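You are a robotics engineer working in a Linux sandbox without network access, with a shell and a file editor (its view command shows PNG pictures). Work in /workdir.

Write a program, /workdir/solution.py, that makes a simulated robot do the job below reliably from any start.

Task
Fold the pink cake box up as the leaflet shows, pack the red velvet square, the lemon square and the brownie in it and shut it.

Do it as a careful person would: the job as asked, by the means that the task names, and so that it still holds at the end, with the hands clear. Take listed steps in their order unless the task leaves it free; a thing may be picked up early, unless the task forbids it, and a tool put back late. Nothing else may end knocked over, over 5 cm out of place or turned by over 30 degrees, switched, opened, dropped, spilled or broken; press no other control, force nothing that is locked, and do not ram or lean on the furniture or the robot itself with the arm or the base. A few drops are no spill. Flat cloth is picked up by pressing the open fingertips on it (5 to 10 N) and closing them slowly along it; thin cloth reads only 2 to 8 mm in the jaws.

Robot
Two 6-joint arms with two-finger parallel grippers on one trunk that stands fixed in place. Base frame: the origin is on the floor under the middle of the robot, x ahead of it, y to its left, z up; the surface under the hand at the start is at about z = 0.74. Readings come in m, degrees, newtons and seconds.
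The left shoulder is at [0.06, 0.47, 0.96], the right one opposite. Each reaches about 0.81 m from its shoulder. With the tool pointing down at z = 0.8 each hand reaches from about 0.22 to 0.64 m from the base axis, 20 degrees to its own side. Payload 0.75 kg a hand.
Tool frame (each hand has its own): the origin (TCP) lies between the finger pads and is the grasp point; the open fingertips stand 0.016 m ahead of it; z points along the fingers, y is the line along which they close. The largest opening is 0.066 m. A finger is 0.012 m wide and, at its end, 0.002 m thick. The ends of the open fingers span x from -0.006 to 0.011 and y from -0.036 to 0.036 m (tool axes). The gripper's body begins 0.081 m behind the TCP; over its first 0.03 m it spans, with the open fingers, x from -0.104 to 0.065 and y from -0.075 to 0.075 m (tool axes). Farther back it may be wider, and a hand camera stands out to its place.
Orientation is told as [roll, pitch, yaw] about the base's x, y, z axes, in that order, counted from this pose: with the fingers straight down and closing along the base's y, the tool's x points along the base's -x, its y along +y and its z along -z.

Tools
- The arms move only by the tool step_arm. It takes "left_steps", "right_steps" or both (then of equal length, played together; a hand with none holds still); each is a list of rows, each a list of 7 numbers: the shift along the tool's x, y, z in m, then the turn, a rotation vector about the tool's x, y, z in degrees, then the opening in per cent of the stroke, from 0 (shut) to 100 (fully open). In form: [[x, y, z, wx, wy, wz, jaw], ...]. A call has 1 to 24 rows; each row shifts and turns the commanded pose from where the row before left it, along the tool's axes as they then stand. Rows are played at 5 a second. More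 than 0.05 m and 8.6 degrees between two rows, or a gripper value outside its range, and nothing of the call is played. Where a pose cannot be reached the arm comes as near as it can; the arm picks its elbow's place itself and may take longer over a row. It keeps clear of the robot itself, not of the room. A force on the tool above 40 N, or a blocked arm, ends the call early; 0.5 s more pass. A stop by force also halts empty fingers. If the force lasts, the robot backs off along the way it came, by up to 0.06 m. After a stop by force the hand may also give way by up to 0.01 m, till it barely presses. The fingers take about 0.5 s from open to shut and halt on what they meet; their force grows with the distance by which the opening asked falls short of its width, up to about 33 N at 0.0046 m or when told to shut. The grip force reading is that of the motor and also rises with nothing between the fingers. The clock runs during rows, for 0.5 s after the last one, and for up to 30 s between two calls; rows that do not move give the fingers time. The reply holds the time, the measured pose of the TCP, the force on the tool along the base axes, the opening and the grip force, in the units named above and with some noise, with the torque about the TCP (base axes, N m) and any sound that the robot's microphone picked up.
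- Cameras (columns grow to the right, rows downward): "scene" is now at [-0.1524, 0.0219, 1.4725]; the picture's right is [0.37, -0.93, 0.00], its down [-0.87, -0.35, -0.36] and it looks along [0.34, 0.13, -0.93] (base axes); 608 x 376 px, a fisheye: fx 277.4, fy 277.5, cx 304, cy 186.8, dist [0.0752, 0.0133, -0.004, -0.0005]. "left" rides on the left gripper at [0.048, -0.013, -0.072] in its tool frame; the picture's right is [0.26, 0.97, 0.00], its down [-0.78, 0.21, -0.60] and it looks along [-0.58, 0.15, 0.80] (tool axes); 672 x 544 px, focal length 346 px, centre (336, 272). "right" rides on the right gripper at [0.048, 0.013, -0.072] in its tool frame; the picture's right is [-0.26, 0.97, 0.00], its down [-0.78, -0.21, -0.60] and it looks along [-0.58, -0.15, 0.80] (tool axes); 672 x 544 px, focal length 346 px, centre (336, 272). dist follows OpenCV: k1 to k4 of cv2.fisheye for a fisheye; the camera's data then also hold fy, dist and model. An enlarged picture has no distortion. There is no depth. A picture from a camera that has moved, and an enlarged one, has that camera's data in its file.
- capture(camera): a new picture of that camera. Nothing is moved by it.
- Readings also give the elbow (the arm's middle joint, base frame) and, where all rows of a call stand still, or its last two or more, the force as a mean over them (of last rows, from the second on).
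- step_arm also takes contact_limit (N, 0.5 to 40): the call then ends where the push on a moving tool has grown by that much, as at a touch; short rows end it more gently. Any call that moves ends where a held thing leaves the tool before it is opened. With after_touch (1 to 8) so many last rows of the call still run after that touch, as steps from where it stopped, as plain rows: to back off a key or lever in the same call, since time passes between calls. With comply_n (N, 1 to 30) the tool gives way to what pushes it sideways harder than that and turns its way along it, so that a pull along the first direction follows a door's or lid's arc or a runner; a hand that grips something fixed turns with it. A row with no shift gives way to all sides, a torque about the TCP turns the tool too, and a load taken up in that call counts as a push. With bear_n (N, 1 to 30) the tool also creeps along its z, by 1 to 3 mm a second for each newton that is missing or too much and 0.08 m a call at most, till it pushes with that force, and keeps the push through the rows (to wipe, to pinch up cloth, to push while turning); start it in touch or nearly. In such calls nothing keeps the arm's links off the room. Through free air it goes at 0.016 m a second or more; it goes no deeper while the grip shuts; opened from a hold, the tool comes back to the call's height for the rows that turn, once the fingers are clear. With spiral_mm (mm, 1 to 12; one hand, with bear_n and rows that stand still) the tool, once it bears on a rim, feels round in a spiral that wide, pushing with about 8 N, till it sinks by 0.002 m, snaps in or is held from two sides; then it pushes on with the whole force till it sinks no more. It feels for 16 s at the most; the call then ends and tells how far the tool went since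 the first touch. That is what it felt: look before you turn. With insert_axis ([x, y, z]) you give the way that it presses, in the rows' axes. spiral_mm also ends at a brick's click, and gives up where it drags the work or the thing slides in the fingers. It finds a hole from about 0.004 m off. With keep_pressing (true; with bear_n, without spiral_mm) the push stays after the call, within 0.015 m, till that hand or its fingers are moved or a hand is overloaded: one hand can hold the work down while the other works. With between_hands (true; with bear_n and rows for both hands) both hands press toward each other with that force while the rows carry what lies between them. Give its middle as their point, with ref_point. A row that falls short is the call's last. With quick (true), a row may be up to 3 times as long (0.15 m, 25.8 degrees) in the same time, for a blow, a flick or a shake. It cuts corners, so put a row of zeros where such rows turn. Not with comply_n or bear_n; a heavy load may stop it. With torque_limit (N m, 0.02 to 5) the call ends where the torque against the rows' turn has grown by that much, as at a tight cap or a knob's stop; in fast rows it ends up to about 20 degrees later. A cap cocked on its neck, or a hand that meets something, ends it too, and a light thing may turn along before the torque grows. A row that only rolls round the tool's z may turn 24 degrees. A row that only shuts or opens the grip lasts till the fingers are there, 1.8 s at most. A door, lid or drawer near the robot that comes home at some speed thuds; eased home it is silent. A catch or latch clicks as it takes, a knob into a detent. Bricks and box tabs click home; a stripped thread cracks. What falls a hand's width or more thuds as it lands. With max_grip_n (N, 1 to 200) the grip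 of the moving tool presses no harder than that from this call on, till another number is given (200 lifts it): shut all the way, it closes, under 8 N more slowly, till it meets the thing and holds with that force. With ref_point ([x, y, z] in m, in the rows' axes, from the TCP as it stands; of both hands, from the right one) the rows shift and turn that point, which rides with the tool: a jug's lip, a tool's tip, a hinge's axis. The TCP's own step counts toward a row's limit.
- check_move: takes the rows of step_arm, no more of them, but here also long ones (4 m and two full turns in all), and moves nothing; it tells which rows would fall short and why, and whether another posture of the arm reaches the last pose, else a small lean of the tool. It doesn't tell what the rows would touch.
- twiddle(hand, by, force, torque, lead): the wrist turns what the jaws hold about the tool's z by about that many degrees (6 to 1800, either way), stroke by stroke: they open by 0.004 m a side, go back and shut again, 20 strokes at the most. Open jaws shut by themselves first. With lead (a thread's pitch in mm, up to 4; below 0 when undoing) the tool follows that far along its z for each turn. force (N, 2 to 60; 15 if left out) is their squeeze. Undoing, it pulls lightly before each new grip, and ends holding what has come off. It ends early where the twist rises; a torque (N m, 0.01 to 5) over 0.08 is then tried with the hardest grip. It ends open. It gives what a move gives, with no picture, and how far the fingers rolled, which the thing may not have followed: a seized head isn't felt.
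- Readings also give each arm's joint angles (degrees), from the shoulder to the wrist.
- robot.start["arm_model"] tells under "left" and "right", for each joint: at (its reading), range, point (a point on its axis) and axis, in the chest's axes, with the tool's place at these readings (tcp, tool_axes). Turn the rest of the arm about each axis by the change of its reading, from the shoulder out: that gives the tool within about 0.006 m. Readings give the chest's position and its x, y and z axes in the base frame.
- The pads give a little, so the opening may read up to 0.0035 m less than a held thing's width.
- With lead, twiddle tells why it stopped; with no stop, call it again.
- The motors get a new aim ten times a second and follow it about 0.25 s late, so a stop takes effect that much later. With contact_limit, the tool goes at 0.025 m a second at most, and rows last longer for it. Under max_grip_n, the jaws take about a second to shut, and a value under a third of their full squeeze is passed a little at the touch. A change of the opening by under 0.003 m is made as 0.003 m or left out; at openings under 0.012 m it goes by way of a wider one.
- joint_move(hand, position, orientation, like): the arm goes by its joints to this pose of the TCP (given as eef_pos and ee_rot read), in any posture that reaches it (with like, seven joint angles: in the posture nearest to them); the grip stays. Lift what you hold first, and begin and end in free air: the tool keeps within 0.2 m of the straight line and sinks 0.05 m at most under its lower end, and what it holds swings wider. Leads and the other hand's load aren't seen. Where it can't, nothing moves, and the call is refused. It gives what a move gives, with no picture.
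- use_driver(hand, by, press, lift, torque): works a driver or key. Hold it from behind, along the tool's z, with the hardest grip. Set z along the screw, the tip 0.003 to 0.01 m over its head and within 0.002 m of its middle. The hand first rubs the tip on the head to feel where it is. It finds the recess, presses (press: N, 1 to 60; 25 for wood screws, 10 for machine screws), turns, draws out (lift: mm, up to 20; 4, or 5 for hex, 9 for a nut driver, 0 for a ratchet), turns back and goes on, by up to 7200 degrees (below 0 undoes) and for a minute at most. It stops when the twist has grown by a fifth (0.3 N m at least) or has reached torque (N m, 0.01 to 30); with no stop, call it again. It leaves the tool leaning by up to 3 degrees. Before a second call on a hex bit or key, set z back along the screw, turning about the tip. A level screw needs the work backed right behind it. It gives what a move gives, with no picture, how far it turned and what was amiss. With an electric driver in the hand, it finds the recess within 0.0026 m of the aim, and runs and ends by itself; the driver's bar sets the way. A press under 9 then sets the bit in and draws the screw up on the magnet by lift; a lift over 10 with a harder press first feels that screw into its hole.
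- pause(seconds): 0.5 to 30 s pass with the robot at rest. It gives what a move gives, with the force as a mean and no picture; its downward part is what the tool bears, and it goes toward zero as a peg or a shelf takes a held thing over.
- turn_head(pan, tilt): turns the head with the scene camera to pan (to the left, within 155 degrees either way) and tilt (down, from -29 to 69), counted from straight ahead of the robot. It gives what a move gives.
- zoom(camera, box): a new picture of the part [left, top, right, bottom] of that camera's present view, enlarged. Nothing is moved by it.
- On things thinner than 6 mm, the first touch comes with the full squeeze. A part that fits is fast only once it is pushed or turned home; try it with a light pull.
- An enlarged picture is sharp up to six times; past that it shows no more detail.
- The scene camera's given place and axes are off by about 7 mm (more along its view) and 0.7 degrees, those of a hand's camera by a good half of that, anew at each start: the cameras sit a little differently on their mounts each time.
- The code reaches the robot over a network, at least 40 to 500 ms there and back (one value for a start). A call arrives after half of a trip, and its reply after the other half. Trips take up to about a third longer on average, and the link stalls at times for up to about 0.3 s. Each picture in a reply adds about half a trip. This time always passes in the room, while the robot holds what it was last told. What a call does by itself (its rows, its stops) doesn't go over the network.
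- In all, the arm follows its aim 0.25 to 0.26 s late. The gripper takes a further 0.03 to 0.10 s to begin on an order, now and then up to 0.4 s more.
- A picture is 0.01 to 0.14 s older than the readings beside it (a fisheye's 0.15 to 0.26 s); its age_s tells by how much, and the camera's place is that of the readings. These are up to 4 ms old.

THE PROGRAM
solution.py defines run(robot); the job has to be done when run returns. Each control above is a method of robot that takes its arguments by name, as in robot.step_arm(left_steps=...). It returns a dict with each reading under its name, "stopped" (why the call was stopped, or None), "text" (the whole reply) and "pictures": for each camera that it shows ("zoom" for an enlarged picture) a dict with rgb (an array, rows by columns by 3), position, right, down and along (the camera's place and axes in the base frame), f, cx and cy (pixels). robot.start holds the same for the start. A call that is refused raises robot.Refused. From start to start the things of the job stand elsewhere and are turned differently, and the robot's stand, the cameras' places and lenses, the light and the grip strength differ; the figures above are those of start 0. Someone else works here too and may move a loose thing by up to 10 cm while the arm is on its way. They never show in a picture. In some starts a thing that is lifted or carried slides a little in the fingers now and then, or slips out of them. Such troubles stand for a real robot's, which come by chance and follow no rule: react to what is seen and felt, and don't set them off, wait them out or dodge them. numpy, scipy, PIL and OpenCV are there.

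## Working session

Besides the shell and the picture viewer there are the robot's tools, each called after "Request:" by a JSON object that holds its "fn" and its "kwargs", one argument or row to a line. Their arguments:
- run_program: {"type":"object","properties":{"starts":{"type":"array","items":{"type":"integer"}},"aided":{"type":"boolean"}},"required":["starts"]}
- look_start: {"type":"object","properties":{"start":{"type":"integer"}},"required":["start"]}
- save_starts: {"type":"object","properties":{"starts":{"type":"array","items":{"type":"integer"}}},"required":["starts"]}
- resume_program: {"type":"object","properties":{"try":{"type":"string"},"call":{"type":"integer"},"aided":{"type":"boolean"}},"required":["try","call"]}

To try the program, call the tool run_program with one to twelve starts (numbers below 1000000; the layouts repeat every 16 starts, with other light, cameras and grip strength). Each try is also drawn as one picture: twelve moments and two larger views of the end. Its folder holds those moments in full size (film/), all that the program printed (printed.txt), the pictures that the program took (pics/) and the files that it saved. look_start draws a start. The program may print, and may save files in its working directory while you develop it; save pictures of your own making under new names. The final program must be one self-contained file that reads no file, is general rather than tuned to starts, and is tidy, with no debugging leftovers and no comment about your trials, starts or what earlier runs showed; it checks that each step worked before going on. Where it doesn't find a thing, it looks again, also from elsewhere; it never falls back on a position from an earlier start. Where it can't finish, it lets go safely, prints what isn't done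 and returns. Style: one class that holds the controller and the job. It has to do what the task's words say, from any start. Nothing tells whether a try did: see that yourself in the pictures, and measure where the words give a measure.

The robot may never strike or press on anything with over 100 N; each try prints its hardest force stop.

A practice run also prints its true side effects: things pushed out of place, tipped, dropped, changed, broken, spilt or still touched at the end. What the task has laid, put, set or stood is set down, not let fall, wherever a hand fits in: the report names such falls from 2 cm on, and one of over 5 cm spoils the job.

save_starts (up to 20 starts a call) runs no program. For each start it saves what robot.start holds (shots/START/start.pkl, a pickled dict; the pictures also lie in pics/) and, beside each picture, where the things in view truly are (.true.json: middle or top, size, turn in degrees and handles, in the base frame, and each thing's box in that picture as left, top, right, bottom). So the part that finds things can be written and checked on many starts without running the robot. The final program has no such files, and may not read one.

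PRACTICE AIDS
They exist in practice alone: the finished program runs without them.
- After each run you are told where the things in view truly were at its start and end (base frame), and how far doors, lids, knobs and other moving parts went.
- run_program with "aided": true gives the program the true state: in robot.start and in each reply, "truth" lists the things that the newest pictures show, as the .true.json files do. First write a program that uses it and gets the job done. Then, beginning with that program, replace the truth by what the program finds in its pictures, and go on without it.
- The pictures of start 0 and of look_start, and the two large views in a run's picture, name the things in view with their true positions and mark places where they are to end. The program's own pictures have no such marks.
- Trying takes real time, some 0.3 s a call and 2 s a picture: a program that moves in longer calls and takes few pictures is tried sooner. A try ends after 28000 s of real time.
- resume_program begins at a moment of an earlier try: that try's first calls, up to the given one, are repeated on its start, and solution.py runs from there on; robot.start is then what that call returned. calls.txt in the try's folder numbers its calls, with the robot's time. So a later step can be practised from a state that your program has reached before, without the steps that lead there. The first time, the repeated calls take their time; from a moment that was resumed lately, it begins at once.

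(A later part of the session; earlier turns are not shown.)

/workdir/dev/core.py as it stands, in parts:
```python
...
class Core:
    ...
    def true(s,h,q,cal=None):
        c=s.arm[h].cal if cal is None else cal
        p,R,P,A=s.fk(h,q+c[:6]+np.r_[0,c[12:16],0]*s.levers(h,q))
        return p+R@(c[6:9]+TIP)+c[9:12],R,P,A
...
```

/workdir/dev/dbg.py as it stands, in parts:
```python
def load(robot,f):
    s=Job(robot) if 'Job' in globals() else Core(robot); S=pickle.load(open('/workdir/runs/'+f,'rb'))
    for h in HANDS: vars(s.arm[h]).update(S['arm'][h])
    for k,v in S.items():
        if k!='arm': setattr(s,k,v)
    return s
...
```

```bash
cd /workdir; head -n 26 $(ls -d runs/* | tail -1)/printed.txt
```

```text
pin right [  1.  -22.1   2.3] [-3.0, -0.6, 13.4]
trial left 24 227.6 15 4
[ 22.8 232.5  -0.4] [-2.6, 1.8, 9.1]
[ 24.  229.3  -0.6] [-8.4, 7.5, 8.4]
0 [ 23.9 228.3  -0.4] [-9.5, 17.5, 7.6] | 
2 [ 24.1 228.1   0.1] [-0.9, 10.2, -10.1] | Lout0.3
4 [ 24.1 227.7   1.4] [-0.7, 9.5, -9.3] | Lout0.9
6 [ 24.4 227.8   3.6] [0.8, 8.5, -9.8] | Lout2.0
9 [ 25.  226.8   7.7] [1.4, 9.4, -9.2] | Linn1.2 Lout2.6 Ltop1.4
12 [ 25.  225.8  11.5] [0.1, 9.7, -8.4] | Linn6.1 Ltop5.8
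16 [ 25.  224.6  16.4] [-0.8, 10.5, -7.9] | Linn8.6 Ltop8.2
22 [ 25.1 223.   22. ] [-2.6, 10.9, -6.7] | Linn11.6 Ltop10.8
rel | Linn0.3
trial left 68 144 15 4
[ 68.4 146.3   0.3] [-2.2, 2.2, 4.7]
[ 68.7 144.6  -0.2] [-11.1, 10.2, 4.2]
0 [ 67.3 141.5   0.5] [-3.1, 11.4, 4.8] | Lbacear0.3 Linn0.3
2 [ 67.3 141.6   0.8] [1.2, 8.0, -8.6] | Lbacear1.4 Linn0.3
4 [ 67.4 141.4   3.1] [0.0, 10.1, -8.4] | Lbacear4.3 Linn0.3
6 [ 67.3 141.1   4.6] [2.8, 6.9, -8.6] | Lbacear6.7 Linn0.3
9 [ 61.  131.8  11.9] [0.5, -0.3, -6.5] | Linn0.3
12 [ 61.7 130.6  15.1] [-0.6, 1.0, -8.7] | Linn0.3
16 [ 61.4 128.6  20.1] [-0.4, 2.3, -7.3] | Linn0.3
22 [ 60.8 126.2  25.4] [-1.3, 1.4, -7.6] | Linn0.3
rel | Linn0.3
pin left [-0.2 19.5  2.5] [-5.6, 5.0, 12.0]
```

```bash
cd /workdir; ls; wc -l dev/*.py
```

```text
__pycache__
dev
mk.sh
mont.py
pics
runs
shots
solution.py
start0
  163 dev/core.py
   26 dev/dbg.py
   29 dev/e1.py
   26 dev/e2.py
   13 dev/e3.py
    8 dev/e4.py
   15 dev/e5.py
   11 dev/e6.py
   14 dev/e7.py
   20 dev/e8.py
   27 dev/kin.py
   37 dev/lib0.py
   18 dev/mock.py
   42 dev/pnp.py
   35 dev/pnp2.py
  484 total
```

```bash
cd /workdir; cat dev/core.py
```

```text
import numpy as np, cv2, time, pickle
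from types import SimpleNamespace as NS
from scipy.spatial.transform import Rotation as Rot
np.set_printoptions(precision=4,suppress=True,linewidth=200)
R0=np.diag([-1.,1,-1]); HANDS=('left','right'); SIDE={'left':1,'right':-1}
TABLE=0.74; CARD=0.0028; TIP=np.array([0.0022,0,0.016]); IDX=[0,1,3,4,5,6]
def rpy2R(a): return Rot.from_euler('xyz',a,degrees=True).as_matrix()@R0
def R2rpy(R): return Rot.from_matrix(R@R0).as_euler('xyz',degrees=True)
def unit(v): v=np.asarray(v,float); return v/np.linalg.norm(v)
def frame(z,y):
    z=unit(z); y=np.asarray(y,float); y=unit(y-z*(y@z)); return np.column_stack([np.cross(y,z),y,z])
def expm(w): return cv2.Rodrigues(np.asarray(w,float))[0]
def logm(R): return Rot.from_matrix(R).as_rotvec()
def rz(d): return expm([0,0,np.radians(d)])
def ortho(M): u,_,vt=np.linalg.svd(M); return u@vt
def camR(c): return ortho(np.column_stack([c['right'],c['down'],c['along']]))
def proj(c,R,p,X):
    Y=(X-p)@R; z=np.maximum(Y[:,2],1e-3); return np.column_stack([c['cx']+c['f']*Y[:,0]/z,c['cy']+c['f']*Y[:,1]/z]),Y[:,2]
def samp(im,uv): return cv2.remap(im,uv[...,0].astype('f4')-.5,uv[...,1].astype('f4')-.5,cv2.INTER_LINEAR,borderMode=cv2.BORDER_REPLICATE)
STIFF=np.array([70,200,260,12,40,10.])
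NCAL=16
CALSD=np.r_[np.radians([1,1,1,2,2,3]),[.003]*3,[.001]*3,np.radians([1,2,5,5])]
class Core:
    def __init__(s,robot):
        s.r=robot; s.last=robot.start; s.arm={}
        for h in HANDS:
            m=robot.start['arm_model'][h]; c=np.array(robot.start['chest position'])
            a=s.arm[h]=NS(q0=np.radians(np.array(m['at'])[IDX]),lim=np.radians(np.array(m['range'])[IDX]),pt=np.array(m['point'])[IDX]+c,
                ax=np.array([unit(m['axis'][i]) for i in IDX]),tcp=np.array(m['tcp'])+c,R=ortho(np.array(m['tool_axes']).T),
                cal=np.zeros(NCAL),force=np.zeros(3),jaw=100.,dir=np.zeros(6),cam=None,
                ff={1:np.radians([.14,1.0,.4,.15,.2,.15]),-1:-np.radians([.14,1.0,.4,.15,.2,.15])})
            a.q=s.joints(h); a.cmd=s.fk(h,a.q)[:2]
    def fk(s,h,q):
        a=s.arm[h]; R=np.eye(3); t=np.zeros(3); P=np.empty((6,3)); A=np.empty((6,3))
        for i in range(6):
            P[i]=R@a.pt[i]+t; A[i]=R@a.ax[i]; R=R@expm(a.ax[i]*(q[i]-a.q0[i])); t=P[i]-R@a.pt[i]
        return R@a.tcp+t,R@a.R,P,A
    def levers(s,h,q):
        p,R,P,A=s.fk(h,q); M=np.array([P[4]]*3+[p-.09*R[:,2]]*3)-P
        return A[:,0]*M[:,1]-A[:,1]*M[:,0]
    def true(s,h,q,cal=None):
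        c=s.arm[h].cal if cal is None else cal
        p,R,P,A=s.fk(h,q+c[:6]+np.r_[0,c[12:16],0]*s.levers(h,q))
        return p+R@(c[6:9]+TIP)+c[9:12],R,P,A
    def ik(s,h,p,R,q,model=None):
        a=s.arm[h]; q=np.array(q,float); model=model or s.true
        for it in range(40):
            t,Q,P,A=model(h,q); e=np.r_[p-t,.2*logm(R@Q.T)]
            if np.linalg.norm(e)<3e-5: break
            J=np.vstack([np.cross(A,t-P).T,.2*A.T]); d=np.linalg.solve(J.T@J+2e-5*np.eye(6),J.T@e)
            q=np.clip(q+d*min(1,.3/np.abs(d).max()),a.lim[:,0]+.04,a.lim[:,1]-.04)
        return q,np.linalg.norm(e)
    def joints(s,h):
        q=np.radians(np.array(s.last[h+'_joint angles'])[IDX]); p,R,P,A=s.fk(h,q)
        J=np.vstack([np.cross(A,p-P).T/1e-4,A.T/5e-4]); e=np.r_[(s.last[h+'_eef_pos']-p)/1e-4,logm(rpy2R(s.last[h+'_ee_rot'])@R.T)/5e-4]
        return q+np.linalg.solve(J.T@J+np.eye(6)/5e-4**2,J.T@e)
    def tip(s,h): return s.true(h,s.joints(h))[:2]
    def aim(s,h): return s.true(h,s.arm[h].q)[:2]
    def sag(s,h,q): return np.radians([0,-2.4,-.6,-1,-1,0])*s.levers(h,q)+np.radians([0,-.72,-.2,0,0,0])
    def jm(s,h,p,R):
        a=s.arm[h]; ori=R2rpy(R).round(3); p=np.round(p,5)
        s.last=s.r.joint_move(hand=h,position=p.tolist(),orientation=ori.tolist()); a.cmd=(np.array(p),rpy2R(ori)); a.q=s.joints(h); a.dir=np.zeros(6)
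    def line(s,h,wps,step,ang):
        a=s.arm[h]; p,R=s.aim(h); q=a.q; jaw=a.jaw; out=[]
        for w in wps:
            P,Q=np.asarray(w[0],float),w[1]; jaw=w[2] if len(w)>2 else jaw; r=logm(R.T@Q)
            n=max(1,int(np.ceil(max(np.linalg.norm(P-p)/step,np.degrees(np.linalg.norm(r))/ang)-.01)))
            for k in range(1,n+1):
                q,e=s.ik(h,p+(P-p)*k/n,R@expm(r*k/n),q)
                if e>.003: raise RuntimeError(f'unreachable {h} {e:.3f} {np.degrees(q).round(0)}')
                out.append((q,jaw))
            p,R=P,Q
        return out
    def rows(s,h,path):
        a=s.arm[h]; out=[]
        for q,jaw in path:
            dq=q-a.q; a.dir=np.where(np.abs(dq)>np.radians(.03),np.sign(dq),a.dir); a.q=q; a.jaw=jaw
            t,_,P,A=s.true(h,q); push=np.cross(A,t-P)@a.force/STIFF
            p,R=s.fk(h,q+push-s.sag(h,q)+a.ff[1]*(a.dir>0)+a.ff[-1]*(a.dir<0))[:2]; c,C=a.cmd
            d=C.T@(p-c); w=logm(C.T@R); k=min(1,.0495/(np.linalg.norm(d)+1e-9),.149/(np.linalg.norm(w)+1e-9))
            row=np.round(np.r_[d*k,np.degrees(w*k),jaw],5); out.append(row.tolist()); a.cmd=(c+C@row[:3],C@expm(np.radians(row[3:6])))
        return out
    def play(s,paths,hold=0,**kw):
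        n=max(map(len,paths.values()))+hold
        R={h:s.rows(h,p+[p[-1]]*(n-len(p))) for h,p in paths.items()}
        for k in range(0,n,24):
            s.last=s.r.step_arm(**{h+'_steps':v[k:k+24] for h,v in R.items()},**kw)
            for l in s.last['text'].split('\n'):
                if not l.startswith(('time','left_','right_','chest','head','left joints','right joints','stop')): print('  TEXT',l[:300])
            if s.last['stopped']:
                print('STOP',s.last['stopped'])
                for h in paths: a=s.arm[h]; a.q=s.joints(h); a.cmd=s.fk(h,a.q)[:2]
                break
    def go(s,left=None,right=None,step=.025,ang=5,hold=0,**kw):
        s.play({h:s.line(h,w,step,ang) for h,w in zip(HANDS,(left,right)) if w},hold,**kw)
    def settle(s,*hands,tol=.0012,n=4):
        for it in range(n):
            paths={}
            for h in hands:
                a=s.arm[h]; q=s.joints(h); e=a.q-q
                if np.linalg.norm(s.true(h,q)[0]-s.aim(h)[0])<tol: continue
                big=np.abs(e)>np.radians([.04,.04,.06,.12,.12,.3])
                for d in(1,-1): a.ff[d]=a.ff[d]+np.clip(e,-.01,.01)*(a.dir==d)*big*.8
                a.dir=np.where(big,np.sign(e),a.dir); paths[h]=[(a.q,a.jaw)]
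            if not paths: break
            s.play(paths,1)
    def err(s,h): return ((s.tip(h)[0]-s.aim(h)[0])*1000).round(1)
    def snap(s,h):
        r=s.r.capture(camera=h); c=r['pictures'][h]; s.truth={t['name'].replace('pink cake box ',''):t for t in r.get('truth',[])}
        c['q']=s.joints(h); c['hand']=h; return c
    # ---- fingers
    def fit_fingers(s,h,pics):
        a=s.arm[h]; c=pics[0]; pt,Rt=s.fk(h,c['q'])[:2]; R=Rt.T@camR(c); p=np.array([.0483,-.0128*SIDE[h],-.0728])
        I=cv2.GaussianBlur(np.median([k['rgb'].max(2) for k in pics],0).astype('f4'),(0,0),.8)
        P=[];T=[]
        for g in(1,-1):
            y=g*.0333
            for d in np.linspace(.002,.04,12):
                P+=[[-.0027-.351*d,y+g*.0955*d,.016-d],[.0071+.202*d,y+g*(.0022+.4385*d),.016-d]]; T+=[[-.351,g*.0955,-1],[.202,g*.4385,-1]]
            for x in np.linspace(-.001,.005,6): P.append([x,y,.016]);T.append([1,0,0])
        P=np.array(P);T=np.array(T); C=np.column_stack([np.full(len(P),.002),np.sign(P[:,1])*.0345,P[:,2]-.004]); x=np.zeros(6)
        f=lambda x,X:proj(c,expm(x[3:])@R,p+x[:3],X)[0]
        for W in(45,30,15,8,4,3):
            uv=f(x,P); t=f(x,P+T*1e-4)-uv; nn=t[:,::-1]*[-1,1]/np.linalg.norm(t,axis=1)[:,None]; nn*=np.sign(((uv-f(x,C))*nn).sum(1))[:,None]
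            k=np.arange(-W-1,W+1.1,.25); v=samp(I,uv[:,None]+nn[:,None]*k[None,:,None]); g=(v[:,8:]-v[:,:-8])*(v[:,:-8]<100); r=k[4:-4][g.argmax(1)]; ok=g.max(1)>20
            J=np.column_stack([((f(x+e*1e-5,P)-uv)*nn).sum(1)/1e-5 for e in np.eye(6)]); d=np.zeros(6); sc=max(W/6,.5); L=np.diag(1/np.array([.004]*3+[.004]*3)**2)
            for it in range(5):
                w=ok/(sc**2+(r-J@d)**2); d=np.linalg.solve((J.T*w)@J+L,(J.T*w)@r-L@x)
            x=x+d
        a.cam=(p+x[:3]-TIP,expm(x[3:])@R); print(h,'fingers',(x[:3]*1e3).round(1),np.degrees(x[3:]).round(2),ok.sum(),'rms',(r-J@d)[ok].std().round(2))
    def campose(s,c,cal=None):
        p,R=s.true(c['hand'],c['q'],cal)[:2]; t,C=s.arm[c['hand']].cam; return R@C,p+R@t
    def B(s,u,v,z=0.): return np.array([s.box[0],s.box[1],TABLE])+s.Rb@(np.array([u,v,z])/1000)
    @property
    def Rb(s): return expm([0,0,s.box[2]])
    def inB(s,p): return (s.Rb.T@(p-[s.box[0],s.box[1],TABLE])*1000).round(1)
    def calibrate(s,pics):
        for h in HANDS: s.fit_fingers(h,[c for c in pics if c['hand']==h])
        P,N=outline()[:2]; P=P+[0,0,CARD]; obs=[]
        for c in pics:
            R,p=s.campose(c); f=fitcam(c,P,N,s.Rb.T@R,s.Rb.T@(p-s.B(0,0)))
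            if f and f['n']>70 and f['n']>.85*f['nok']: obs.append((c,f,np.linalg.cholesky(np.linalg.inv(f['cov']*4+np.diag([.0005]*3+[.002]*3)**2)).T))
        def res(x):
            o=[x[:2*NCAL]/np.tile(CALSD,2)]; Rb=expm([0,0,x[-1]]); b=np.r_[x[-3:-1],TABLE]
            for c,f,L in obs:
                k=HANDS.index(c['hand'])*NCAL; R,p=s.campose(c,x[k:k+NCAL]); o.append(L@np.r_[Rb.T@(p-b)-f['p'],logm(Rb.T@R@f['R'].T)])
            return np.concatenate(o)
        from scipy.optimize import least_squares
        r=least_squares(res,np.r_[np.zeros(2*NCAL),s.box],x_scale=.01,loss='soft_l1',f_scale=2,max_nfev=12); x=r.x
        for k,h in enumerate(HANDS): s.arm[h].cal=x[k*NCAL:(k+1)*NCAL]; print(h,'cal',np.degrees(x[k*NCAL:][:6]).round(1),(x[k*NCAL:][6:12]*1e3).round(1),np.degrees(x[k*NCAL:][12:16]).round(1))
        s.box=x[-3:]; print('box',s.box[:2],np.degrees(s.box[2]),len(obs),'of',len(pics),'res',r.fun[2*NCAL:].reshape(-1,6).std(0).round(2))
    def tool(s,h,tilt,az,roll):
        """tilt from vertical; az: box-frame heading of the fingers (0=+u, 90=+v; mirrored for the right hand); roll about z (0: jaws close horizontally, camera below)"""
        g=SIDE[h]; return s.Rb@rz(az*g)@expm([0,-np.radians(tilt),0])@R0@rz(roll*g)
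    def survey(s):
        pics=[]
        for h in HANDS: s.jm(h,[0.3,0.25*SIDE[h],1.0],rpy2R([0,0,0]))
        for x,y,z,r,p,w in[(-.03,.13,.12,-10,10,0),(-.03,.14,.08,-15,20,-55),(0,.13,.10,-35,15,-30),(.02,.12,.09,-45,0,0),(-.03,.11,.09,-40,-10,30),(-.05,.12,.11,-20,0,60),(-.06,.12,.07,-10,10,20),(-.06,.12,.10,-30,-15,-40)]:
            s.go(**{h:[(s.B(0,0)+[x,y*g,z],rpy2R([r*g,p,0])@rz(w*g))] for h,g in SIDE.items()},hold=1)
            print(s.err('left'),s.err('right'),end=' -> '); s.settle(*HANDS); print(s.err('left'),s.err('right'))
            pics+=[s.snap(h) for h in HANDS]
        s.calibrate(pics)
    def state(s): return dict(arm={h:vars(a) for h,a in s.arm.items()},box=s.box)
```

```bash
cd /workdir; cat dev/pnp2.py dev/dbg.py dev/e8.py mk.sh dev/mock.py mont.py
```

```text
def outline():
    arc=lambda c,r,a0,a1,n:[(c[0]+r*np.cos(a),c[1]+r*np.sin(a)) for a in np.radians(np.linspace(a0,a1,n))]
    H=arc((-102,0),11,0,90,5)+[(-102,105),(-99.3,105),(-99.3,119),(-84.3,144),(-50.8,144),(-47.2,140.5),None,(-45.3,144),(-45.3,165.5),(-41.6,165.5),(-41.6,173),(-38.6,227.6),(-9.6,227.6),None,(9.6,227.6),(38.6,227.6),(41.6,173),(41.6,165.5),(45.3,165.5),(45.3,144),None,(47.2,140.5),(50.8,144),(84.3,144),(99.3,119),(99.3,108),None,(105.7,106),(109.3,115),(122.3,131),(141,145),(162.8,145),(178.8,97.2),(186.2,97.2),(186.2,92)]+arc((216.3,70.5),21.5,90,0,6)+[(237.8,0)]+[None,(-10.5,98.8),(10.5,98.8),(10.5,103.2),(-10.5,103.2),(-10.5,98.8)][::1]
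    P=[];N=[];ID=[]
    for k,(a,b) in enumerate(zip(H,H[1:])):
        if a is None or b is None: continue
        a=np.array(a);b=np.array(b);L=np.linalg.norm(b-a)
        if L<4: continue
        t=(b-a)/L; n=np.array([-t[1],t[0]]); m=max(1,int(L/4))
        for j in range(m):
            p=a+(b-a)*(j+.5)/m
            for sg in(1,-1): P.append([p[0],sg*p[1],0]);N.append([n[0],sg*n[1],0]);ID.append(k)
    return np.array(P)/1000,np.array(N),np.array(ID),H
def fitcam(c,X,N,R=None,p=None):
    rgb=cv2.GaussianBlur(c['rgb'].astype('f4'),(0,0),0.8); S=rgb[...,0]-rgb[...,1]
    dark=cv2.dilate(cv2.morphologyEx((rgb.max(2)<75).astype('u1'),cv2.MORPH_OPEN,np.ones((9,9),'u1')),np.ones((9,9),'u1')).astype('f4')
    R=camR(c) if R is None else R; p=np.array(c['position']) if p is None else p; h,w=S.shape
    for W in(60,50,40,30,20,14,8,5,4,4):
        uv,z=proj(c,R,p,X); n=proj(c,R,p,X+N*1e-3)[0]-uv; t=proj(c,R,p,X+np.cross(N,[0,0,1])*1e-3)[0]-uv
        nn=np.column_stack([-t[:,1],t[:,0]]); nn*=np.sign((nn*n).sum(1))[:,None]/np.linalg.norm(nn,axis=1)[:,None]
        ok=(z>0.03)&(uv[:,0]>3)&(uv[:,0]<w-3)&(uv[:,1]>3)&(uv[:,1]<h-3)
        k=np.arange(-W-1,W+1.1,.5); Q=uv[:,None]+nn[:,None]*k[None,:,None]
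        s=samp(S,Q); g=s[:,:-4]-s[:,4:]; g[samp(dark,Q)[:,2:-2]>0]=0; kk=k[2:-2]
        j=(g*np.exp(-.5*(kk/W)**2)).argmax(1); I=np.arange(len(X)); gm=g[I,j]; ok&=(gm>15)&(j>0)&(j<len(kk)-1)
        j=np.clip(j,1,len(kk)-2); a,b_,d=g[I,j-1],g[I,j],g[I,j+1]; r=kk[j]+.5*np.clip(.5*(a-d)/np.minimum(a-2*b_+d,-1e-3),-1,1)
        if ok.sum()<20: return None
        J=np.zeros((len(X),6))
        for i in range(6):
            e=np.zeros(6);e[i]=1e-5; J[:,i]=((proj(c,Rot.from_rotvec(e[3:]).as_matrix()@R,p+e[:3],X)[0]-uv)*nn).sum(1)/1e-5
        x=np.zeros(6); sc=max(W/4,.7)
        for it in range(6):
            wt=ok/(1+((r-J@x)/sc)**2); Hh=(J*wt[:,None]).T@J+np.diag([1/.01**2]*3+[1/.08**2]*3)*sc**2*(W>10); x=np.linalg.solve(Hh,(J*wt[:,None]).T@r)
        R=Rot.from_rotvec(x[3:]).as_matrix()@R; p=p+x[:3]
    res=r-J@x; good=ok&(np.abs(res)<1.5)
    return dict(R=R,p=p,n=good.sum(),nok=ok.sum(),rms=res[good].std(),res=res,good=good,mm=res/np.abs((n*nn).sum(1)),cov=np.linalg.inv(Hh)*.25)
def load(robot,f):
    s=Job(robot) if 'Job' in globals() else Core(robot); S=pickle.load(open('/workdir/runs/'+f,'rb'))
    for h in HANDS: vars(s.arm[h]).update(S['arm'][h])
    for k,v in S.items():
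        if k!='arm': setattr(s,k,v)
    return s
def scene_box(s,p,half):
    if not hasattr(s,'sc'): s.sc=s.r.capture(camera='scene')['pictures']['scene']
    c=s.sc; d=np.array(p)-c['position']; x=np.array([[[d@c['right']/(d@c['along']),d@c['down']/(d@c['along'])]]])
    u,v=cv2.fisheye.distortPoints(x,np.array([[c['f'],0,c['cx']],[0,c['fy'],c['cy']],[0,0,1]]),c['dist'])[0,0]
    return [int(u-half),int(v-half),int(u+half),int(v+half)]
SH=lambda n:''.join(w[0].upper() if w in('left','right') else w[:3] for w in n.replace('pink cake box ','').replace(' wall','').split())
def rep(s,tag='',at=(0,0,30),half=62,cam=None,short=False):
    r=s.r.capture(camera=cam) if cam else s.r.zoom(camera='scene',box=scene_box(s,s.B(*at),half))
    T=r.get('truth',[]); b=[t for t in T if t['name']=='pink cake box']
    if short: print(tag,'|',' '.join('%s%.1f'%(SH(t['name']),t['now']) for t in sorted(T,key=lambda t:t['name']) if 'now' in t and abs(t['now'])>.25))
    else: print(tag,'|',' '.join('%s%d'%(SH(t['name']),round(t['now'])) for t in sorted(T,key=lambda t:t['name']) if 'now' in t and abs(t['now'])>1),'|',[(t['centre'],t['yaw'],t['tilt']) for t in b],*[(h[0],s.inB(s.tip(h)[0]).tolist(),s.err(h).tolist()) for h in HANDS],*[l for l in s.last['text'].split('\n') if 'sound' in l.lower() or 'hear' in l.lower()])
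    return {SH(t['name']):t for t in T}
def fp(p,R,sgn,op=.066): return p-R[:,1]*sgn*op/2
def pin(s,h,u,v,tilt=30,az=-90,roll=-90,F=8,z0=2.8):
    R=s.tool(h,tilt,az,roll); low=max(abs(R[2,0])*.0049+abs(R[2,1])*.0022,0)*1000
    s.go(**{h:[(s.B(u,v,25),R,0),(s.B(u,v,12),R,0)]}); s.settle(h)
    s.go(**{h:[(s.B(u,v,z0+low-1),R,0)]},step=.004,hold=1)
    s.arm[h].force=np.array([0,0,-F]); s.play({h:[(s.arm[h].q,0)]},2); print('pin',h,s.inB(s.tip(h)[0]),s.last[h+'_ft_force'])
def unpin(s,h,z=30):
    s.arm[h].force=np.zeros(3); p,R=s.aim(h); s.go(**{h:[(p+[0,0,z/1000],R)]},step=.01)
def trial(s,h,u,v,tilt,F,rad):
    g=SIDE[h]; R=s.tool(h,tilt,-90,-90); W=lambda v,z:(fp(s.B(u,g*v,z),R,g),R,100)
    f=lambda:s.inB(s.tip(h)[0]+s.tip(h)[1][:,1]*.033*g)
    z0=2.2*np.sin(np.radians(tilt)); print('trial',h,u,v,tilt,F)
    s.go(**{h:[W(v+3,40),W(v+3,7)]}); s.settle(h,tol=.0008)
    s.go(**{h:[W(v+3,z0-.5)]},step=.002,hold=1); print(f(),s.last[h+'_ft_force'])
    s.go(**{h:[W(v,z0)]},step=.001,hold=1); print(f(),s.last[h+'_ft_force'])
    s.arm[h].force=s.Rb@[0,-g*F,0]
    for z in (0,2,4,6,9,12,16,22):
        s.go(**{h:[W(v-z*z/2/rad,z0+z)]},step=.001,hold=1); rep(s,f'{z} {f()} {s.last[h+"_ft_force"]}',cam=h,short=True)
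    s.arm[h].force=np.zeros(3); s.go(**{h:[W(v+15,22),W(v+15,50)]}); rep(s,'rel',cam=h,short=True)
def run(robot):
    s=load(robot,'008_start7/state.pkl')
    pin(s,'right',0,-20,tilt=35)
    trial(s,'left',24,227.6,15,4,90)
    trial(s,'left',68,144,15,4,39)
    unpin(s,'right',60); s.go(right=[(s.B(0,-150,80),s.aim('right')[1])])
    pin(s,'left',0,20,tilt=35)
    trial(s,'right',24,227.6,15,9,90)
    pickle.dump(s.state(),open('state.pkl','wb'))
#!/bin/bash
cd /workdir; cat dev/core.py dev/pnp2.py dev/dbg.py "$@" > solution.py; python3 dev/mock.py 2>&1 | tail -${T:-5}
"""dry run of solution.py: perfect tracking, no pictures"""
import sys,os,pickle,numpy as np
os.chdir('/tmp'); G={'__name__':'m'}; exec(open('/workdir/solution.py').read(),G)
class Mock:
    class Refused(Exception): pass
    def __init__(m):
        m.start=pickle.load(open('/workdir/shots/7/start.pkl','rb')); m.start['truth']=[]; m.n=0
    def reply(m):
        m.n+=1; r=dict(m.start); r['stopped']=None; r['text']=''
        for h in G['HANDS']:
            q=m.s.arm[h].q; p,R=m.s.fk(h,q)[:2]; r[h+'_eef_pos']=p; r[h+'_ee_rot']=G['R2rpy'](R); r[h+'_joint angles']=np.degrees(np.insert(q,2,0)); r[h+'_opening']=m.s.arm[h].jaw*.00066
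        return r
    def __getattr__(m,k): return lambda **kw:m.reply()
m=Mock(); old=G['load']
def load(robot,f):
    m.s=s=old(robot,f); s.last=m.reply(); s.snap=lambda h:None; return s
G['load']=load; G['rep']=lambda *a,**k:{}; G['print']=(lambda *a,**k:None) if len(sys.argv)<2 else print; G['MOCK']=True
G['run'](m); print('mock ok',m.n,'calls')
#!/usr/bin/env python3
"""mont.py out cols scale files... : montage"""
import sys
from PIL import Image, ImageDraw
out,cols,sc=sys.argv[1],int(sys.argv[2]),float(sys.argv[3]); fs=sys.argv[4:]
ims=[Image.open(f).convert('RGB') for f in fs]
ims=[i.resize((int(i.width*sc),int(i.height*sc)),Image.LANCZOS) for i in ims]
w=max(i.width for i in ims);h=max(i.height for i in ims)
W=Image.new('RGB',(w*cols,h*((len(ims)+cols-1)//cols)))
for k,i in enumerate(ims):
    ImageDraw.Draw(i).text((3,3),fs[k].split('/')[-1][:-4],fill=(0,255,0))
    W.paste(i,((k%cols)*w,(k//cols)*h))
W.save(out)
```

```bash
cd /workdir; ls start0/pics runs runs/015_start7 | head -80; python3 -c "
import json;d=json.load(open('shots/0/pics/000_scene.true.json'));print(json.dumps(d)[:5000])"
```

```text
runs:
002_start0
003_start0
004_start0
005_start0
006_start0
006_start4
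006_start7
007_start7
008_start7
009_start7
010_start7
011_start7
012_start7
013_start7
014_start7
015_start7

runs/015_start7:
calls.txt
film
film.png
pics
printed.txt
solution.py
state.pkl

start0/pics:
000_left.json
000_left.png
000_right.json
000_right.png
000_scene.json
000_scene.png
{"time_s": 0.0, "things": [{"name": "pink cake box", "centre": [0.397, -0.014, 0.741], "size": [0.216, 0.088, 0.003], "yaw": -79.0, "tilt": 0, "foot_top_z": [0.74, 0.743], "box": [341, 109, 410, 145]}, {"name": "red velvet square", "centre": [0.295, 0.29, 0.755], "size": [0.046, 0.046, 0.03], "yaw": 57.0, "tilt": 0, "foot_top_z": [0.74, 0.77], "box": [266, 108, 286, 128]}, {"name": "pink cake box inside", "top": [0.401, -0.013, 0.743], "size": [0.172, 0.061], "yaw": -79.0}, {"name": "lemon square", "centre": [0.461, 0.26, 0.754], "size": [0.046, 0.046, 0.028], "yaw": -25.0, "tilt": 0, "foot_top_z": [0.74, 0.768], "box": [296, 75, 314, 93]}, {"name": "brownie", "centre": [0.338, -0.296, 0.752], "size": [0.046, 0.046, 0.025], "yaw": -91.0, "tilt": 0, "foot_top_z": [0.74, 0.765], "box": [446, 163, 464, 181]}, {"name": "pink cake box front wall", "centre": [0.325, -0.028, 0.741], "moves": "turns", "axis": [-0.19, 0.98, 0.0], "pivot": [0.354, -0.022, 0.741], "now": -0.0, "shut_open": [90.0, 0.0], "box": [339, 132, 408, 161]}, {"name": "pink cake box right front ear", "centre": [0.351, -0.149, 0.741], "handles": [[0.357, -0.161, 0.741]], "moves": "turns", "axis": [-0.98, -0.19, 0.0], "pivot": [0.345, -0.131, 0.741], "now": -0.0, "shut_open": [90.0, 0.0], "box": [406, 145, 419, 161]}, {"name": "pink cake box right outer wall", "centre": [0.423, -0.149, 0.741], "moves": "turns", "axis": [-0.98, -0.19, 0.0], "pivot": [0.418, -0.12, 0.741], "now": -0.0, "shut_open": [90.0, 0.0], "box": [408, 122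, 426, 149]}, {"name": "pink cake box right wall top", "centre": [0.429, -0.18, 0.741], "moves": "turns", "axis": [-0.98, -0.19, 0.0], "pivot": [0.429, -0.177, 0.741], "now": -0.0, "shut_open": [90.0, 0.0], "box": [424, 126, 428, 148]}, {"name": "pink cake box back wall", "centre": [0.469, 0.0, 0.741], "moves": "turns", "axis": [0.19, -0.98, 0.0], "pivot": [0.44, -0.005, 0.741], "now": -0.0, "shut_open": [90.0, 0.0], "box": [346, 97, 409, 122]}, {"name": "pink cake box right back ear", "centre": [0.491, -0.122, 0.741], "handles": [[0.49, -0.135, 0.741]], "moves": "turns", "axis": [-0.98, -0.19, 0.0], "pivot": [0.489, -0.103, 0.741], "now": 0.0, "shut_open": [90.0, 0.0], "box": [407, 110, 420, 124]}, {"name": "pink cake box right inner wall", "centre": [0.435, -0.211, 0.741], "handles": [[0.439, -0.232, 0.741]], "moves": "turns", "axis": [-0.98, -0.19, 0.0], "pivot": [0.43, -0.184, 0.741], "now": 0.0, "shut_open": [90.0, 0.0], "box": [426, 127, 444, 151]}, {"name": "pink cake box left inner wall", "centre": [0.358, 0.184, 0.741], "handles": [[0.354, 0.204, 0.741]], "moves": "turns", "axis": [0.98, 0.19, 0.0], "pivot": [0.364, 0.156, 0.741], "now": 0.0, "shut_open": [90.0, 0.0], "box": [304, 104, 326, 128]}, {"name": "pink cake box left front ear", "centre": [0.303, 0.094, 0.741], "handles": [[0.304, 0.108, 0.741]], "moves": "turns", "axis": [0.98, 0.19, 0.0], "pivot": [0.304, 0.075, 0.741], "now": -0.0, "shut_open": [90.0, 0.0], "box": [328, 130, 342, 148]}, {"name": "pink cake box left wall top", "centre": [0.364, 0.153, 0.741], "moves": "turns", "axis": [0.98, 0.19, 0.0], "pivot": [0.365, 0.149, 0.741], "now": -0.0, "shut_open": [90.0, 0.0], "box": [321, 107, 327, 128]}, {"name": "pink cake box left outer wall", "centre": [0.371, 0.121, 0.741], "moves": "turns", "axis":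 [0.98, 0.19, 0.0], "pivot": [0.376, 0.093, 0.741], "now": -0.0, "shut_open": [90.0, 0.0], "box": [322, 106, 345, 132]}]}
```

View /workdir/start0/pics/000_scene.png

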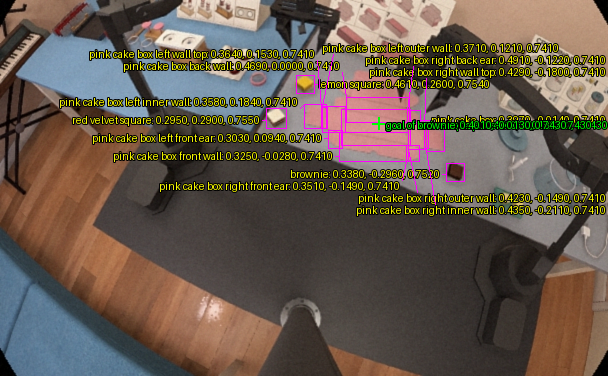

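```bash
cd /workdir; ls pics runs/002_start0/pics runs/003_start0/pics runs/004_start0/pics| head -80; cat runs/015_start7/printed.txt | cut -c1-200
```

```text
pics:

runs/002_start0/pics:
000_left.json
000_left.png
000_right.json
000_right.png
000_scene.json
000_scene.png
004_scene.json
004_scene.png
005_zoom.json
005_zoom.png
006_zoom.json
006_zoom.png

runs/003_start0/pics:
000_left.json
000_left.png
000_right.json
000_right.png
000_scene.json
000_scene.png
004_zoom.json
004_zoom.png
005_zoom.json
005_zoom.png
008_right.json
008_right.png
010_right.json
010_right.png
013_right.json
013_right.png

runs/004_start0/pics:
000_left.json
000_left.png
000_right.json
000_right.png
000_scene.json
000_scene.png
pin right [  1.  -22.1   2.3] [-3.0, -0.6, 13.4]
trial left 24 227.6 15 4
[ 22.8 232.5  -0.4] [-2.6, 1.8, 9.1]
[ 24.  229.3  -0.6] [-8.4, 7.5, 8.4]
0 [ 23.9 228.3  -0.4] [-9.5, 17.5, 7.6] | 
2 [ 24.1 228.1   0.1] [-0.9, 10.2, -10.1] | Lout0.3
4 [ 24.1 227.7   1.4] [-0.7, 9.5, -9.3] | Lout0.9
6 [ 24.4 227.8   3.6] [0.8, 8.5, -9.8] | Lout2.0
9 [ 25.  226.8   7.7] [1.4, 9.4, -9.2] | Linn1.2 Lout2.6 Ltop1.4
12 [ 25.  225.8  11.5] [0.1, 9.7, -8.4] | Linn6.1 Ltop5.8
16 [ 25.  224.6  16.4] [-0.8, 10.5, -7.9] | Linn8.6 Ltop8.2
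22 [ 25.1 223.   22. ] [-2.6, 10.9, -6.7] | Linn11.6 Ltop10.8
rel | Linn0.3
trial left 68 144 15 4
[ 68.4 146.3   0.3] [-2.2, 2.2, 4.7]
[ 68.7 144.6  -0.2] [-11.1, 10.2, 4.2]
0 [ 67.3 141.5   0.5] [-3.1, 11.4, 4.8] | Lbacear0.3 Linn0.3
2 [ 67.3 141.6   0.8] [1.2, 8.0, -8.6] | Lbacear1.4 Linn0.3
4 [ 67.4 141.4   3.1] [0.0, 10.1, -8.4] | Lbacear4.3 Linn0.3
6 [ 67.3 141.1   4.6] [2.8, 6.9, -8.6] | Lbacear6.7 Linn0.3
9 [ 61.  131.8  11.9] [0.5, -0.3, -6.5] | Linn0.3
12 [ 61.7 130.6  15.1] [-0.6, 1.0, -8.7] | Linn0.3
16 [ 61.4 128.6  20.1] [-0.4, 2.3, -7.3] | Linn0.3
22 [ 60.8 126.2  25.4] [-1.3, 1.4, -7.6] | Linn0.3
rel | Linn0.3
pin left [-0.2 19.5  2.5] [-5.6, 5.0, 12.0]
trial right 24 227.6 15 9
[  23.1 -230.5   -0.4] [-2.3, -1.0, 4.6]
[  25.4 -228.9   -0.1] [-9.3, -8.0, 3.3]
0 [  22.8 -214.9    1.1] [4.3, -15.1, 3.0] | Lout0.3 Rout0.4 Rtop0.3
2 [  20.9 -212.6    2.6] [7.5, -10.4, -7.8] | Lout0.3 Rinn1.4 Rtop1.2
4 [  21.2 -212.1    5.6] [6.8, -10.2, -7.7] | Lout0.3 Rinn3.0 Rtop2.3
6 [  21.3 -211.7    6.9] [5.1, -12.1, -8.3] | Lout0.3 Rinn3.8 Rtop2.9
9 [  21.5 -211.3   10.5] [1.4, -13.9, -6.6] | Lout0.3 Rinn5.8 Rtop4.5
12 [  21.5 -210.4   14.7] [3.2, -13.2, -6.0] | Lout0.3 Rinn8.2 Rtop6.3
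16 [  21.7 -208.7   20.7] [2.4, -12.8, -4.4] | Lout0.3 Rinn11.4 Rtop9.2
22 [  21.8 -205.3   28.1] [-0.9, -12.4, -3.8] | Lout0.3 Rinn15.4 Rtop13.1
rel | Lout0.3 Rinn0.6 Rtop-0.8
```

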